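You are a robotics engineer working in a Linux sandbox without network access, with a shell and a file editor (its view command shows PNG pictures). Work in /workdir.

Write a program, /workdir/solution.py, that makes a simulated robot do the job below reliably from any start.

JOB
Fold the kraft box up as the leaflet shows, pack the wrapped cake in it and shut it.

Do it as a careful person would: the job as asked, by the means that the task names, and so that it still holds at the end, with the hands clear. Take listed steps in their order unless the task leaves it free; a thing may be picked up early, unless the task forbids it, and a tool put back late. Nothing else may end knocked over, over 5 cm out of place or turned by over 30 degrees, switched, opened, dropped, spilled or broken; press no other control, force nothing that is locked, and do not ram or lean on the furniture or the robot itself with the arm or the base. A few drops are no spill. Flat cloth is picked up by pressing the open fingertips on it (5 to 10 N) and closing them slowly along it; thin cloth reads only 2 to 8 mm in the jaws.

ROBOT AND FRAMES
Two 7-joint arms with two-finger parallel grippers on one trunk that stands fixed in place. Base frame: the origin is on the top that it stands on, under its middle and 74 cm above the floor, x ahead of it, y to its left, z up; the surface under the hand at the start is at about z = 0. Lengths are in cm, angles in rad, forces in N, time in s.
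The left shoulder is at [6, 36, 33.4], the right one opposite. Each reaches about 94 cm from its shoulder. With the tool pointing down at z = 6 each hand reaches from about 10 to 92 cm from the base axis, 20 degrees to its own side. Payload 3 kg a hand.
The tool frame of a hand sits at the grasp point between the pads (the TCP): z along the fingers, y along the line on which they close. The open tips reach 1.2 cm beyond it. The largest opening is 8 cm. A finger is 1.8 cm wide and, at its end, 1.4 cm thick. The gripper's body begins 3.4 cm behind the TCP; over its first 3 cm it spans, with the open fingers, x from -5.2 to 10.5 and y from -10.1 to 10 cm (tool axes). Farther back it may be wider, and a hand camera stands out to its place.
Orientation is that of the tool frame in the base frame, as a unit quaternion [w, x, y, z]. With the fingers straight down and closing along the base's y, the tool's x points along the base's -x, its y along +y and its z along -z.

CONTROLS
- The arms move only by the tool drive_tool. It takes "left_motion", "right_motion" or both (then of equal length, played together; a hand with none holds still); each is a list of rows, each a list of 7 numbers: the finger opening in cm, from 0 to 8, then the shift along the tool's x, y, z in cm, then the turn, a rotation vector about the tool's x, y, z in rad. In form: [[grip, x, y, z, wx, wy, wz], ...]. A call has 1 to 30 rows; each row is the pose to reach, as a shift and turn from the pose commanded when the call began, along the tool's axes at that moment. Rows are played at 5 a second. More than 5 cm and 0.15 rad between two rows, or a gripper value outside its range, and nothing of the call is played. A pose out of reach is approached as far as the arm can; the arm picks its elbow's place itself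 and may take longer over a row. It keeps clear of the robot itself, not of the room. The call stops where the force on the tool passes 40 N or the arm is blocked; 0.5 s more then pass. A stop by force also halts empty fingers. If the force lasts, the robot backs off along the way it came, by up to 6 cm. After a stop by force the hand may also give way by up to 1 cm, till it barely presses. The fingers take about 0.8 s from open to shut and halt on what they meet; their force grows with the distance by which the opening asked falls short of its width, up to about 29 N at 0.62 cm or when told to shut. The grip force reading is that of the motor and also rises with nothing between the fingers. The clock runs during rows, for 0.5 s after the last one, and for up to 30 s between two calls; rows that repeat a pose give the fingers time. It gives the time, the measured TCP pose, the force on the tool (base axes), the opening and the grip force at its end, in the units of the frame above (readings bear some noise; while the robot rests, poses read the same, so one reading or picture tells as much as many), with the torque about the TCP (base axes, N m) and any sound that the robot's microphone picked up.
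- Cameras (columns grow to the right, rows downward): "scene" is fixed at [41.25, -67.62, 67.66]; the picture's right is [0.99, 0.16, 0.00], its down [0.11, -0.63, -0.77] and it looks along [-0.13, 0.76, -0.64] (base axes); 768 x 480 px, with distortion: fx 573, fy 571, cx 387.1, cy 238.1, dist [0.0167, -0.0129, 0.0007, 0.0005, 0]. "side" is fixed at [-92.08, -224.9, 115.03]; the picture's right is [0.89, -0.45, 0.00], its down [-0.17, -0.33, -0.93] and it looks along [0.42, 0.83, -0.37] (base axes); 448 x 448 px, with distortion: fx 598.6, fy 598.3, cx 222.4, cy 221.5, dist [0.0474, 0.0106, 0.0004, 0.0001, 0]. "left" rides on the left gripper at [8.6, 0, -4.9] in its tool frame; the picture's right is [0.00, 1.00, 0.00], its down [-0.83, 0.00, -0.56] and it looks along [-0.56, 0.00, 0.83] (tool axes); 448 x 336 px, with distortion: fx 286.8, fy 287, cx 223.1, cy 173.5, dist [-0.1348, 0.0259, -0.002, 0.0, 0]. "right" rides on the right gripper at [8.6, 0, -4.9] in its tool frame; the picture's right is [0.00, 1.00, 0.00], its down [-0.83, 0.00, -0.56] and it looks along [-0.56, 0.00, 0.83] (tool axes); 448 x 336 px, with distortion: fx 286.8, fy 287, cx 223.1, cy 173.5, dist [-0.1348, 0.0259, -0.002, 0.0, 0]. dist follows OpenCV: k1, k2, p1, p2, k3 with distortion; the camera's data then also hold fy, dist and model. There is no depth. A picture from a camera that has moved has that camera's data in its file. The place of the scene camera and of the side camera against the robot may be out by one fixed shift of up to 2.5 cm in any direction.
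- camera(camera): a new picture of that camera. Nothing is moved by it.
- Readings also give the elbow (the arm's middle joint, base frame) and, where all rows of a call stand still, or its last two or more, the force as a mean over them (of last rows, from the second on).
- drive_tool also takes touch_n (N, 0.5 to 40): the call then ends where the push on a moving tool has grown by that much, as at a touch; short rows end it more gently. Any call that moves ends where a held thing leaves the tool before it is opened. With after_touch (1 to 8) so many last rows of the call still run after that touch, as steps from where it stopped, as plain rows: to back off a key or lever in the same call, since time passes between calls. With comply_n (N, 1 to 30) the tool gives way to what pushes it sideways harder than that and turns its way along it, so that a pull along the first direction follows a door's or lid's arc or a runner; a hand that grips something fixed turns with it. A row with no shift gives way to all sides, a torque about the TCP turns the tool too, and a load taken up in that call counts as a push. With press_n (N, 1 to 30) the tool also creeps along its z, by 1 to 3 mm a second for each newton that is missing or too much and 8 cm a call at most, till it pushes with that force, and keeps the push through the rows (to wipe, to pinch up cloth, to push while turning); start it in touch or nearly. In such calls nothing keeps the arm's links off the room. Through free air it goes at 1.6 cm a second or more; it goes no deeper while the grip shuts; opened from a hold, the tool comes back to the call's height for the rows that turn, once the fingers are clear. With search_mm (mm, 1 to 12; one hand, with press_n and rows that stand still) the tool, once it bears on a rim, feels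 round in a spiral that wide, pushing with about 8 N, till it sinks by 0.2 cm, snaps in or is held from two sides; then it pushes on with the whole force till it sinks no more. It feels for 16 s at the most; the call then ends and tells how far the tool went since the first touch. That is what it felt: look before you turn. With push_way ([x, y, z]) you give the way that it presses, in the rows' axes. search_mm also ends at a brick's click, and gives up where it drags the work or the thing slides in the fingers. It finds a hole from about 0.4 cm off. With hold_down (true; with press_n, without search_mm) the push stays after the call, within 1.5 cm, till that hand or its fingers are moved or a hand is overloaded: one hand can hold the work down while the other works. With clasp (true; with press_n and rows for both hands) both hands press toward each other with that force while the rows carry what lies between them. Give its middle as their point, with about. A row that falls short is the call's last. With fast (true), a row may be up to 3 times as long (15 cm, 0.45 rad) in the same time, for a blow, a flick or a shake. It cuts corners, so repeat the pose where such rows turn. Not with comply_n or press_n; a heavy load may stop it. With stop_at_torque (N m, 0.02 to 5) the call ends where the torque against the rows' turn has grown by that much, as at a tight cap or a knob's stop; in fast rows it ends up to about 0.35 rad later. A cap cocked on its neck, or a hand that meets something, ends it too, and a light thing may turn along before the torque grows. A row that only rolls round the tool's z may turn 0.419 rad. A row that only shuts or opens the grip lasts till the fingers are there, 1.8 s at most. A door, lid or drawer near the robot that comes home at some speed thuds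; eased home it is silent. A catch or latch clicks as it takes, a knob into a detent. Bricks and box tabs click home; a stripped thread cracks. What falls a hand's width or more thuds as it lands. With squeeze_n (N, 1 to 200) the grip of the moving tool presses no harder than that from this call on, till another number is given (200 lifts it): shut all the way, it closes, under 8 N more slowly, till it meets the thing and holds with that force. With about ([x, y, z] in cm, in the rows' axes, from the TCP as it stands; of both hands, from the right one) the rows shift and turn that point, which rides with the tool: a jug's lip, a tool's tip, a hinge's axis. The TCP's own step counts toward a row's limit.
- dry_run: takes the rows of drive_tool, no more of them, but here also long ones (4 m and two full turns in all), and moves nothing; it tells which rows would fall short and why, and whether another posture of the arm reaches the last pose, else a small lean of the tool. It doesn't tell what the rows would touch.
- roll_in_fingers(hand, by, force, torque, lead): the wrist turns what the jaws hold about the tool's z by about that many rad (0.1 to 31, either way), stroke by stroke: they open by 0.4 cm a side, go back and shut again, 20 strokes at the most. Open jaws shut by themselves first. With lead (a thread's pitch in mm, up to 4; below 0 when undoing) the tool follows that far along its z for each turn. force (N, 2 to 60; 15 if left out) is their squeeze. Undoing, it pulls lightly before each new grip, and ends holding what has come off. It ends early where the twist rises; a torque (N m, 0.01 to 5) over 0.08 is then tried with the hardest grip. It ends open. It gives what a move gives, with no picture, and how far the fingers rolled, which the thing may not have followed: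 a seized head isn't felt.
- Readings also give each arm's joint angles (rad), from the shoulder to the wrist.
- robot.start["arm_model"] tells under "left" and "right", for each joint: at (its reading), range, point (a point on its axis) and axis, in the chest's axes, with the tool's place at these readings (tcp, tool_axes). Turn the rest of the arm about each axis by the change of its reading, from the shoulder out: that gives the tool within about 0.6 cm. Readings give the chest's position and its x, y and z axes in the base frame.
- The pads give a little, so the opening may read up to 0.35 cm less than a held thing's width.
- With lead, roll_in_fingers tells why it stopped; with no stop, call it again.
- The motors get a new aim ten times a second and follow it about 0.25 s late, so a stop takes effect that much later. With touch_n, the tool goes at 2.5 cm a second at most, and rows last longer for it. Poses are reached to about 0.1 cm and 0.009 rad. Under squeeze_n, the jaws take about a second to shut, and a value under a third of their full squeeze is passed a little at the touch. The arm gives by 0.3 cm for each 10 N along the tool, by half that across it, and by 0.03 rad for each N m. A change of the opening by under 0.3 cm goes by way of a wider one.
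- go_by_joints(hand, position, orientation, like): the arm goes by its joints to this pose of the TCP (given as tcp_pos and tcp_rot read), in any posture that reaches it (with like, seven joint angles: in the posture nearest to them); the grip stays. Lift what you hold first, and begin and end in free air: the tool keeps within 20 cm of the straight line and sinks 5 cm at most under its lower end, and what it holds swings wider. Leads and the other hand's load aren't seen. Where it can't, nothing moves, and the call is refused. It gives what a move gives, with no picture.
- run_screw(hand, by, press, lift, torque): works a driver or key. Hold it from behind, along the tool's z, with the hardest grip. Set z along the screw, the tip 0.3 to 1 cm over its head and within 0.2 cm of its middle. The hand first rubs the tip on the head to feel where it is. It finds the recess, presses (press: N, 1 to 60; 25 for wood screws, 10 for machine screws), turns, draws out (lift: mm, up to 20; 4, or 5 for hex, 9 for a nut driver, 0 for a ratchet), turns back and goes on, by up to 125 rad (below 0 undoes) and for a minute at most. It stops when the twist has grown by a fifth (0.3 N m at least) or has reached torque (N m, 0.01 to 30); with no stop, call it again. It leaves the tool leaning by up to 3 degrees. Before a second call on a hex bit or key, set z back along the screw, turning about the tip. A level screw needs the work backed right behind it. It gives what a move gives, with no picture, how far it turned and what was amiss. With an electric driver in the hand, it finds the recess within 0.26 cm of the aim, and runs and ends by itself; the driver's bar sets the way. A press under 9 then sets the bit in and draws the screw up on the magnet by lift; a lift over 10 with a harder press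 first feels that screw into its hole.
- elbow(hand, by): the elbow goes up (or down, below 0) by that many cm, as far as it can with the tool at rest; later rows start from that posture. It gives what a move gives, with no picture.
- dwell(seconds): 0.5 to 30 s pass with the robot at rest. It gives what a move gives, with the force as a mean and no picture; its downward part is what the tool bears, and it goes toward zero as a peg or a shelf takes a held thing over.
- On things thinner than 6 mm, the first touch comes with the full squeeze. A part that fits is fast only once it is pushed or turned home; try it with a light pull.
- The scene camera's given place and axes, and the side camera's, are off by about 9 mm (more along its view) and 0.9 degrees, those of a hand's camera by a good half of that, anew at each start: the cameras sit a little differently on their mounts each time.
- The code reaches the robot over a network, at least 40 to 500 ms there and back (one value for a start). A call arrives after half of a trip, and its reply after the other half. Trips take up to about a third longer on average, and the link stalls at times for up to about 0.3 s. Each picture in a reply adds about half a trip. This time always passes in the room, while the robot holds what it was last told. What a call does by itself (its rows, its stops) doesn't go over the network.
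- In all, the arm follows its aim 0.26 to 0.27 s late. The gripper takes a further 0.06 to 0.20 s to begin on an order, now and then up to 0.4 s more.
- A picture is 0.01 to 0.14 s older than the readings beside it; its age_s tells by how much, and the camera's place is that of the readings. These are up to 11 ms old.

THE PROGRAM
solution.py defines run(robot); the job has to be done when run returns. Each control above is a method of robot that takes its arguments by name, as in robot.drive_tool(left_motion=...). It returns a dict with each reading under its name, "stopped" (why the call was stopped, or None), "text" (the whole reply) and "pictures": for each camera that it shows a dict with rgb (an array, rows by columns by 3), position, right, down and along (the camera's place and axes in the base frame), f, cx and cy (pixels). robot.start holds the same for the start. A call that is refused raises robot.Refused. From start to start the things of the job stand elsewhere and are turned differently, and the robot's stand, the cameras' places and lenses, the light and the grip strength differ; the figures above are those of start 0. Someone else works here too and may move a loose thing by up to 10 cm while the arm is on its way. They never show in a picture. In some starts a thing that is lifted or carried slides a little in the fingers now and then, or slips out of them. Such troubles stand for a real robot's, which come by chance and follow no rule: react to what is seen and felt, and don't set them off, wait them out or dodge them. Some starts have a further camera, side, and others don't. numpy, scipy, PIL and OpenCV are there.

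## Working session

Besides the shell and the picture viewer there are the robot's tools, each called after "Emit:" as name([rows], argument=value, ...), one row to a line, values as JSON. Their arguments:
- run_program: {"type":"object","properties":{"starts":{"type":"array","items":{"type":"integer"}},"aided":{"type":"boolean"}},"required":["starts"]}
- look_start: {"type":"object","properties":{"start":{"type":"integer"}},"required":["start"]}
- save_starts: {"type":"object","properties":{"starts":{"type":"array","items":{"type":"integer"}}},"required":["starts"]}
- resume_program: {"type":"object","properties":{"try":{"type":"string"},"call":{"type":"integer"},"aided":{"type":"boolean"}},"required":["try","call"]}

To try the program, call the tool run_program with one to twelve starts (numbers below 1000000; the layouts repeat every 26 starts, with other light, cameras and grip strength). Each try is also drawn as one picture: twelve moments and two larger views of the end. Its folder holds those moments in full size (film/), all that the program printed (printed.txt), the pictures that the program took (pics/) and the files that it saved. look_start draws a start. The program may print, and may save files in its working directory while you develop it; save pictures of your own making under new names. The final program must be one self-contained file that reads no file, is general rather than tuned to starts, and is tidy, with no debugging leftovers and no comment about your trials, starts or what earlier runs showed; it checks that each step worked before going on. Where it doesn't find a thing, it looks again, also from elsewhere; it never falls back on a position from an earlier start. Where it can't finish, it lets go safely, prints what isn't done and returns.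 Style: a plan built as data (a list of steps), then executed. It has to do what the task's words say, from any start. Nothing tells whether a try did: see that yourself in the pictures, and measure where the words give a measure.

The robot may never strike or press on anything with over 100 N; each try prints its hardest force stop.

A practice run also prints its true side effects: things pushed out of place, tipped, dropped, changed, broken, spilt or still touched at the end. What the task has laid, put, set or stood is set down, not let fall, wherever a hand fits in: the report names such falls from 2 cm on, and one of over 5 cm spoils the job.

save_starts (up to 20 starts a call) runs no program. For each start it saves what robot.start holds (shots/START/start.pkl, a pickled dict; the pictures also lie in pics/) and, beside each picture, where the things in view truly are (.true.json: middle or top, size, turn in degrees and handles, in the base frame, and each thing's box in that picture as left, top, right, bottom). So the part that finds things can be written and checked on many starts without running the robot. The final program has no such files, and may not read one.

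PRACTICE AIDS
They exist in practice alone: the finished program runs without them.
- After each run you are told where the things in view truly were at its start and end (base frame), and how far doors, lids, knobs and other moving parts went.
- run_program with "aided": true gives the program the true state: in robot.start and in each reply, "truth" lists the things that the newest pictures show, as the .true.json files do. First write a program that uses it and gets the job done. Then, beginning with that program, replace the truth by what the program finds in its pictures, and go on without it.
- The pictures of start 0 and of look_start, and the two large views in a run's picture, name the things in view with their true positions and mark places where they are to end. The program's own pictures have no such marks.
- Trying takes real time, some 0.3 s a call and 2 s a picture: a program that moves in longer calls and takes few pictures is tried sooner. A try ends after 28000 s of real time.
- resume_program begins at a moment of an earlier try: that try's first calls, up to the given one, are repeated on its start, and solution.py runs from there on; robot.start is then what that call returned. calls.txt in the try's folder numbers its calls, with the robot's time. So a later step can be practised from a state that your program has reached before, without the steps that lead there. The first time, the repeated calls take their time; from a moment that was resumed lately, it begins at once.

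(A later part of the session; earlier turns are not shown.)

```bash
cd /workdir && cat src/d_plan.py src/e_rig.py
```

```text
# ---------------------------------------------------------------- where and how to work

AMPLE, SCANT = 2.2, -0.5
SHELF_DEPTH, SHELF_HEIGHT = 24, 74
NUDGES = np.array([(0, 0, 0), (0, -1.3, 0), (0.7, -0.5, 0.02), (-0.7, -0.5, -0.02), (0, 0.5, 0)])
NO_CARD = cKDTree(-99 * UP[None])


def park_way(hand):
    return vec(32, 48 * SIDE[hand], 36), tool(-UP, -EU), 8


def grasps_in(state):
    """The ways to hold the box: by an upright flap that a hand can get at, else by pressing on it."""
    found = []
    for flap, ways in PINCHES.items():
        if state.get(flap, 0) > 35:
            points = card_points(state)
            found += [(flap, *way) for way in ways if hand_gap(pinch_path(state, (flap, *way))[0], points) > 0]
    return found or PRESSES


def can_slide(state, grasp):
    """The loaded box is too heavy to be led by its lid."""
    return grasp[0] == 'front' or 'cake' not in state


def key_frames(moves, first):
    """The pairs of hand poses that a fold passes through, the most different first; a parked hand is left out."""
    now, frames = dict(first), []
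    for _, paths, _ in moves:
        for ways in zip(*paths.values()):
            now.update(zip(paths, ways))
            frames.append(dict(now))
    marks = np.array([[np.r_[f[r][0], 12 * f[r][1].ravel()] if r in f else np.full(12, 99.0) for r in ('work', 'hold')]
                      for f in frames])
    chosen, far = [], norm(marks - marks[0], axis=-1).max(-1) % 200 + 1e3
    while far.max() > 2.5:
        chosen.append(far.argmax())
        far = np.minimum(far, norm(marks - marks[chosen[-1]], axis=-1).max(-1))
    return [frames[i] for i in chosen]


class Room:
    """What stands about on the table, and how much room that leaves to the card and the arms (cm)."""

    def __init__(self, low=(-44, -66), high=(58, 66), edges=None, things=()):
        """low, high: the walls; edges: the table's along x, once it has been seen; things: name -> (place, size)."""
        self.low, self.high, self.edges, self.things = vec(*low), vec(*high), edges, dict(things)
        self.parked = {h: posture(h, *park_way(h)[:2])[2] for h in SIDE}

    def without_cake(self):
        return Room(self.low, self.high, self.edges, {k: v for k, v in self.things.items() if k != 'cake'})

    def things_gap(self, P):
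        """Distance of points to the walls, a shelf along them and the things; an unseen table may bear tall things anywhere."""
        x, y = (np.minimum(P[..., i] - self.low[i], self.high[i] - P[..., i]) for i in (0, 1))
        d = np.minimum(np.minimum(x, y), np.maximum(x - SHELF_DEPTH, SHELF_HEIGHT - P[..., 2]))
        for name, (place, size) in self.things.items():
            d = np.minimum(d, block_gap(P, place, size, sloped=name == 'leaflet'))
        return d if self.edges else np.minimum(d, P[..., 2] - LEAFLET[2])

    def on_table(self, places, points):
        x = placed(places, points)[..., 0]
        return np.minimum(x.min(-1) - self.edges[0], self.edges[1] - x.max(-1))

    def card_room(self, places, points):
        room = np.empty(len(places))
        for i in range(0, len(places), 2000):
            P = placed(places[i:i + 2000], points)
            room[i:i + 2000] = np.minimum(self.things_gap(P).min(-1), body_gap(P[:, points[:, 2] > 0.5]).min(-1, initial=99) + 0.5)
        return 0.6 + 0.8 * room

    def clearance(self, hand, S):
        """Distance of an arm's spheres to the robot's body and the things."""
        return (np.minimum(body_gap(S, SIDE[hand]), self.things_gap(S)) - RADII)[..., :-2].min(-1)

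    def arm_room(self, hand, p, R):
        q, spare, S = posture(hand, p, R)
        return np.minimum(spare, self.clearance(hand, S)), S, q

    def frame_room(self, places, ways):
        """Room for hands whose waypoints are given in the box frame; a hand without one is parked."""
        room, spheres = np.full(len(places), np.inf), dict(self.parked)
        for hand, (p, R, _) in ways.items():
            mine, spheres[hand], _ = self.arm_room(hand, *posed(places, p, R))
            room = np.minimum(room, mine)
        live = room > -1
        left, right = (S[live] if S.ndim == 3 else S for S in spheres.values())
        room[live] = np.minimum(room[live], arm_gap(left, right, RADII + SWAY))
        return room

    def entry_room(self, places, state, hand, grasp):
        """Room for a hand on its way into a grasp."""
        first = press_way(*grasp) if grasp in PRESSES else pinch_path(state, grasp)[0]
        return np.minimum(*(self.arm_room(hand, *posed(places, *way[:2]))[0] for way in (first, backed(first, 7))))

    def exit_room(self, places, state):
        """Room for the best of the grasps by which the box could be moved on."""
        return np.max([np.minimum(self.frame_room(places, {hand: grasp_way(state, grasp)}),
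                                  self.entry_room(places, state, hand, grasp))
                       for hand, grasp in product(SIDE, grasps_in(state)) if can_slide(state, grasp)], 0)

    def fold_room(self, places, room, job, worker, state, least=SCANT):
        """Room for a fold at each place; room is what the card alone has there."""
        hands = {'work': worker, 'hold': OTHER[worker]}
        room = np.minimum(room, self.on_table(places, job['ground']))
        for frame in key_frames(job['moves'], {'hold': grasp_way(state, job['grasp'])} if job['grasp'] else {}):
            live = np.flatnonzero(room > least)
            if len(live):
                ways = {hands[role]: way for role, way in frame.items()}
                room[live] = np.minimum(room[live], self.frame_room(places[live], ways))
        return room

    def rehearse(self, places, job, worker, state):
        """Room for a fold at each place, in the postures that the arms come into as they follow their tools."""
        hands, room = {'work': worker, 'hold': OTHER[worker]}, np.full(len(places), np.inf)
        at, q, spheres = {}, {}, dict(self.parked)
        first = [move('enter', hold=grasp_way(state, job['grasp']))] if job['grasp'] else []
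        for kind, paths, _ in first + job['moves']:
            for ways in zip(*paths.values()):
                for hand, way in zip(map(hands.get, paths), ways):
                    if kind in ('enter', 'travel'):
                        q[hand] = posture(hand, *posed(places, *way[:2]))[0]
                    else:
                        for p, R, _ in between(at[hand], way, strides(at[hand], way, 4, 0.2)):
                            q[hand] = follow(hand, q[hand], *posed(places, p, R))
                    at[hand], spheres[hand] = way, forward(hand, q[hand])[2]
                    room = np.minimum.reduce([room, spare_reach(q[hand]), self.clearance(hand, spheres[hand])])
                room = np.minimum(room, arm_gap(*spheres.values(), RADII + SWAY))
        return room

    def steady_room(self, places, job, worker, state):
        """The rehearsed room at each place; less where a small error in the place would cost much of it."""
        near = places[:, None] + NUDGES @ np.swapaxes(yawed(places[:, 2]), 1, 2)
        room = self.rehearse(near.reshape(-1, 3), job, worker, state).reshape(len(places), -1)
        return (room + 1.4 * NUDGES.any(1)).min(1)

    def cake_access(self, places, points):
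        """Room that the card leaves to a hand that is to pick the cake up."""
        if 'cake' not in self.things:
            return np.inf
        return 0.4 * (norm((placed(places, points) - self.things['cake'][0])[..., :2], axis=-1).min(-1) - 9)


def shortfall(room):
    return np.maximum(AMPLE - room, 0) ** 2


class Routes:
    """The cheapest ways to slide the card from its place to any other, with changes of grasp."""

    def __init__(self, room, place, state, held, shunned=()):
        """held: the present grasp; shunned: grasps and folds that have failed."""
        self.room, self.state, self.shunned, self.flat = room, state, shunned, grasps_in(state) == PRESSES
        self.points = card_points(state)
        self.grasps = list(product(SIDE, grasps_in(state)))
        self.least = min(0.3, self.card_room(place[None])[0] - 0.7)
        steps = np.arange(-4, 41, 2.0) + place[0] % 2, np.arange(-31, 31, 2.0) + (place[1] + 1) % 2
        grid = np.stack(np.meshgrid(*steps, place[2] + rad(np.arange(0, 10 if self.flat else 360, 10)), indexing='ij'), -1)
        self.places = grid.reshape(-1, 3)
        self.start = np.argmin(norm(self.places - place, axis=1))
        self.places[self.start] = place
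        n, card = len(self.places), self.card_room(self.places)
        live = np.flatnonzero(card > self.least)
        index = np.arange(n).reshape(grid.shape[:3])
        a = np.r_[index[1:].ravel(), index[:, 1:].ravel(), index.ravel()]
        b = np.r_[index[:-1].ravel(), index[:, :-1].ravel(), np.roll(index, 1, 2).ravel()]
        rows, columns, costs = [], [], []
        for k, grasp in enumerate(self.grasps, 1):
            arm = np.full(n, -np.inf)
            arm[live] = self.grasp_room(self.places[live], grasp)
            good, cost = arm > 0.3, 0.2 + 0.1 * shortfall(np.maximum(np.minimum(arm, card), -5))
            link, takes = good[a] & good[b] & can_slide(state, grasp[1]), np.flatnonzero(good)
            takes = takes[room.entry_room(self.places[takes], state, *grasp) > 0]
            rows += [k * n + a[link], takes]
            columns += [k * n + b[link], k * n + takes]
            costs += [(cost[a] + cost[b])[link] / 2, 3 + 5 * cost[takes] + 15 * shunned.count(grasp)]
        first = self.start + (n * self.layer(held) if held in self.grasps else 0)
        graph = sparse.csr_matrix((np.hstack([9, *costs]), (np.hstack([first, *rows]), np.hstack([self.start, *columns]))),
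                                  shape=(n * (len(self.grasps) + 1),) * 2)
        cost, self.before = dijkstra(graph, False, first, return_predecessors=True)
        self.cost = cost.reshape(-1, n)

    def card_room(self, places):
        ground = np.pad(rect(-3, 3, -3, 9 if self.flat else 3), ((0, 0), (0, 1)))
        return np.minimum(self.room.card_room(places, self.points), self.room.on_table(places, ground))

    def grasp_room(self, places, grasp):
        way = grasp_way(self.state, grasp[1])
        room = self.room.frame_room(places, {grasp[0]: way})
        return np.minimum(room, self.room.on_table(places, way[0][None]) - 4) if self.flat else room

    def layer(self, grasp):
        return 1 + self.grasps.index(grasp) if grasp else 0

    def legs(self, goal, grasp):
        """The way to a place as a list of (grasp, places), with needless corners cut."""
        n, nodes = len(self.places), [self.layer(grasp) * len(self.places) + goal]
        while self.before[nodes[-1]] >= 0:
            nodes.append(self.before[nodes[-1]])
        return [(self.grasps[k - 1], self.straightened(self.grasps[k - 1], self.places[[i % n for i in run]]))
                for k, run in groupby(nodes[::-1], lambda i: i // n) if k]

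    def straightened(self, grasp, places):
        def room(P):
            return np.minimum(self.card_room(P), self.grasp_room(P, grasp))

        places[:, 2] = np.unwrap(places[:, 2])
        had, path, i = np.minimum(room(places), AMPLE), [places[:1]], 0
        while i < len(places) - 1:
            for j in range(len(places) - 1, i, -1):
                line = np.linspace(places[i], places[j], 2 + int(norm((places[j] - places[i]) * [1, 1, 16]) / 1.5))[1:]
                if j == i + 1 or room(line).min() > had[i:j + 1].min() - 0.2:
                    break
            path.append(line)
            i = j
        return np.concatenate(path)


def choose(routes, jobs, reluctance=1, favoured=SIDE):
    """The variant of a fold, the working hand and the place that leave most room for least sliding about."""
    def price(live, spare):
        return np.where(spare > SCANT, effort[live] + 6 * shortfall(spare), np.inf)

    best, room, cards = (np.inf,), routes.room, {}
    reached = np.flatnonzero(np.isfinite(routes.cost).any(0))
    places = routes.places[reached]
    for job, worker in product(jobs, SIDE):
        key = repr(job['states'])
        if key not in cards:
            cards[key] = room.card_room(places, card_points(*job['states']))
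            if 'cake' in job['after'] or routes.flat:
                cards[key] = np.minimum(cards[key], room.exit_room(places, {**routes.state, **job['after']}) - 1)
            if 'cake' in job['after']:
                cards[key] = np.minimum(cards[key], room.cake_access(places, routes.points))
        grasp = (OTHER[worker], job['grasp']) if job['grasp'] else None
        effort = reluctance * (routes.cost[routes.layer(grasp), reached] + 60 * (worker not in favoured))
        effort += 15 * routes.shunned.count((worker, job['choice']))
        live = np.flatnonzero(price(..., cards[key]) < best[0])
        if not len(live):
            continue
        spare = room.fold_room(places[live], cards[key][live], job, worker, routes.state)
        cost = price(live, spare)
        few = np.argsort(cost)[:min(60, (cost < best[0]).sum())]
        if len(few):
            live, spare = live[few], np.minimum(spare[few], room.steady_room(places[live[few]], job, worker, routes.state))
            cost = price(live, spare)
            if cost.min() < best[0]:
                best = cost.min(), job, worker, grasp, reached[live[cost.argmin()]], spare[cost.argmin()]
    if len(best) == 1:
        raise Failed('there is no place with room for it')
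    _, job, worker, grasp, goal, spare = best
    return job, worker, routes.legs(goal, grasp), spare


def detours(hand, ends, count, random):
    """Postures to pass through between two others: drawn back or up from either, and high over the way between."""
    share = np.r_[np.arange(count) % 2, random.random(count)][:, None]
    p, R, _ = forward(hand, ends[0] + share * (ends[1] - ends[0]))
    up = random.random((count, 1))
    p[:count] += random.uniform(2, 15, (count, 1)) * (up * UP - (1 - up) * R[:count, :, 2]) + random.normal(0, 1.5, (count, 3))
    p[count:] += random.normal(0, 10, (count, 3)) + 10 * UP
    R[count::2] = yawed(random.uniform(-np.pi, np.pi, len(R[count::2]))) @ tool(-UP, EU)
    q = np.r_[posture(hand, p, R)[0], ends[np.arange(count) % 2] + random.normal(0, 0.25, (count, 7))]
    return q[spare_reach(q) > 0]


def clear_way(hand, ends, gaps, random, direct=True):
    """Postures from one end to the other, joined by straight runs in joint space that keep clear of everything.

    gaps(q) gives the arm's distance to each kind of obstacle; close to an end it may be as small as it is there."""
    def free(q):
        far = norm((q[:, None] - ends) * ARM_LEVER, axis=-1, keepdims=True)
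        return (gaps(q) > np.minimum(want, (had - 0.2 + slope * far).min(1))).all(-1)

    had = gaps(ends)
    for want, slope, count in ((2.5, 0.15, 20), (2, 0.1, 50), (1.2, 0.05, 80), (0.6, 0.02, 120)):
        stops = detours(hand, ends, count, random)
        nodes, checked = np.r_[ends, stops[free(stops)]], set()
        lengths = norm((nodes[:, None] - nodes) * ARM_LEVER, axis=-1) + 20
        lengths[0, 1] = lengths[1, 0] = lengths[0, 1] * direct
        for _ in range(5 * count):
            before, path = dijkstra(lengths, indices=1, return_predecessors=True)[1], [0]
            while before[path[-1]] >= 0:
                path.append(before[path[-1]])
            if len(path) == 1:
                break
            for i, j in zip(path, path[1:]):
                if (i, j) not in checked and not free(np.linspace(nodes[i], nodes[j], int(lengths[i, j] / 2))).all():
                    lengths[i, j] = lengths[j, i] = 0
                    break
                checked.add((i, j))
            else:
                return nodes[path]
    raise Blocked('there is no clear way for an arm')


def hops(hand, a, b):
    """Postures that cut a run in joint space into hops that take the tool little off the straight line."""
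    p = forward(hand, np.linspace(a, b, 9))[0]
    if norm(p - np.linspace(p[0], p[-1], 9), axis=1).max() < 12 and p[:, 2].min() > p[[0, -1], 2].min() - 3.5:
        return [b]
    return hops(hand, a, (a + b) / 2) + hops(hand, (a + b) / 2, b)


def headroom(card, places):
    """How far the card keeps off the space above the cake and the fingers beside it, at each of the cake's places."""
    return cKDTree(card.data[:, :2]).query(placed(places, ring(6, 6.3, 0))[..., :2])[0].min(-1) - 1.5


def cake_room(room, card, hand, places, grip):
    """Room for a hand that has a grip on the cake, at each of the cake's places."""
    way = cake_grip(*grip)
    spare = np.minimum(*(room.frame_room(places, {hand: w}) for w in (way, backed(way, 5))))
    body = way[0] + HAND[2:, :3] @ way[1].T
    near = (card.query(placed(places, body))[0] - HAND[2:, 3]).min(-1)
    return np.minimum(spare, np.minimum(near, (body[:, 2] - HAND[2:, 3]).min() + 0.5))


def best_grip(room, card, place, hands, slanted):
    """The grip that picks the cake up with most room; a slanted one will do only to shift it."""
    grips = product((0, 2, -2, 3.5, -3.5), BOTH, range(-36, 37, 9), (0, 20, -20)) if slanted else product([0], BOTH, [0], [0])
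    options = []
    for hand, grip in product(hands, list(grips)):
        spare = cake_room(room, card, hand, place[None], grip)[0]
        options.append((6 * shortfall(spare) + grip[0] ** 2 / 3 + abs(grip[2]) / 20 + abs(grip[3]) / 8, spare, hand, grip))
    return min(options)[1:]


def resting_place(room, card, place, first, grip, second):
    """A free place on the way to the box where one hand can set the cake down from a slanted grip and a hand can take it upright."""
    steps = np.arange(-30, 61, 2.5), np.arange(-80, 81, 2.5), place[2] + rad(np.arange(-180, 180, 20))
    places = np.stack(np.meshgrid(*steps), -1).reshape(-1, 3)
    rim = np.pad(around(rect(-4.2, 4.2, -6.3, 6.3), 4.2), ((0, 0), (0, 1)), constant_values=1)
    places = places[room.on_table(places, rim) > 2]
    P = placed(places, rim)
    free = np.minimum(np.minimum(room.things_gap(P), body_gap(P) - 2).min(-1), headroom(card, places))
    places, free = places[free > 1], free[free > 1]
    upright = np.maximum(*(cake_room(room, card, second, places, (0, flip)) for flip in BOTH))
    spare = np.minimum.reduce([free, upright - 1, cake_room(room, card, first, places, grip)])
    if spare.max(initial=-1) < 0:
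        raise Failed('there is no free place to take a new grip on the cake')
    way = norm((places - place) * [1, 1, 8], axis=1) + 0.6 * card.query(places * [1, 1, 0])[0]
    return places[np.argmin(6 * shortfall(spare) + 0.1 * way)]


# ---------------------------------------------------------------- driving the robot

class Rig:
    """The robot's controls, with absolute waypoints in the base frame."""

    def __init__(self, robot):
        self.robot, self.last, self.clicks = robot, robot.start, 0
        self.aim = {hand: self.measured(hand) for hand in SIDE}

    def call(self, control, **arguments):
        try:
            reply = getattr(self.robot, control)(**arguments)
        except self.robot.Refused as refusal:
            DEBUG.log('   refused', control, str(refusal)[:200])
            raise Refused(str(refusal)) from None
        if 'left_tcp_pos' in reply:
            self.last = reply
        self.clicks += str(reply.get('heard', '')).count('click')
        DEBUG.reply(reply)
        return reply

    def reading(self, hand, name):
        return np.array(self.last[f'{hand}_{name}'], float)

    def measured(self, hand):
        R = Rotation.from_quat(np.roll(self.reading(hand, 'tcp_rot'), -1)).as_matrix()
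        return self.reading(hand, 'tcp_pos'), R, float(np.clip(self.reading(hand, 'gripper_width'), 0, 8))

    def spheres(self, hand):
        return forward(hand, self.reading(hand, 'joint angles')[None])[2][0]

    def resync(self, hand):
        """Count further moves from where the hand really is."""
        self.aim[hand] = *self.measured(hand)[:2], self.aim[hand][2]

    def play(self, paths, step=4.0, **options):
        """Move hands through waypoints; tells whether they came to the end."""
        rows, at = {hand: [] for hand in paths}, {hand: self.aim[hand] for hand in paths}
        for ways in zip(*paths.values()):
            count = max(strides(at[hand], way, step) for hand, way in zip(paths, ways))
            for hand, way in zip(paths, ways):
                rows[hand] += between(at[hand], way, count)
                at[hand] = way
        done = 0
        while done < len(rows[hand]):
            motions, part = {}, {hand: rows[hand][done:done + 30] for hand in paths}
            for hand in paths:
                p0, R0, _ = self.aim[hand]
                motions[hand + '_motion'] = [np.r_[np.clip(g, 0, 8), R0.T @ (p - p0), rotvec(R0.T @ R)].tolist()
                                             for p, R, g in part[hand]]
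            reply = self.call('drive_tool', **motions, **options)
            self.aim.update({hand: part[hand][-1] for hand in paths})
            DEBUG.motion(self, motions, options)
            miss = max(norm(self.measured(hand)[0] - self.aim[hand][0]) for hand in paths)
            if not reply['stopped'] and ('out of reach' not in reply['text'] or miss < 0.3):
                done += 30
                continue
            for hand in paths:
                self.resync(hand)
            slipped = re.search(r'row (\d+).*left the tool', reply['stopped'] or '')
            if not slipped:
                return False
            rest = {hand: rows[hand][done + int(slipped[1]) - 1:] for hand in paths}
            return self.play(rest, step, **options)
        return True

    def go(self, paths, **options):
        if not self.play(paths, **options):
            raise Failed('a hand was stopped on its way')

    def settle(self, hand, way):
        """Reach a waypoint in free air as exactly as the readings allow."""
        for _ in range(3):
            self.resync(hand)
            self.go({hand: [way, way]})
            miss = abs(self.measured(hand)[0] - way[0])
            if miss.max() < 0.05 and miss[2] < 0.025:
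                break
        self.resync(hand)

    def jump(self, hand, q):
        """Go to a posture by the joints."""
        p, R, _ = forward(hand, q[None])
        reply = self.call('go_by_joints', hand=hand, position=p[0].tolist(), like=q.tolist(),
                          orientation=np.roll(Rotation.from_matrix(R[0]).as_quat(), 1).tolist())
        self.resync(hand)
        if reply['stopped']:
            raise Failed('an arm was stopped on its way')

    def mend_posture(self, hand):
        """Bring the elbow back to where the plans take it to be, in steps that leave the tool in its place."""
        p, R, _ = self.aim[hand]
        (goal, spare, spheres), q = posture(hand, p, R), self.reading(hand, 'joint angles')
        bow = norm(forward(hand, np.array([q + goal]) / 2)[0] - p)
        if spare > 0 and bow < 5 and norm(spheres - self.spheres(hand), axis=1).max() > 2:
            DEBUG.log('   mend %.1f bow %.1f' % (norm(spheres - self.spheres(hand), axis=1).max(), bow), (goal - q).round(2))
            with suppress(Refused):
                for stop in follow(hand, np.linspace(q, goal, 2 + int(np.sqrt(bow / 0.35)))[1:], p, R):
                    self.jump(hand, stop)
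```

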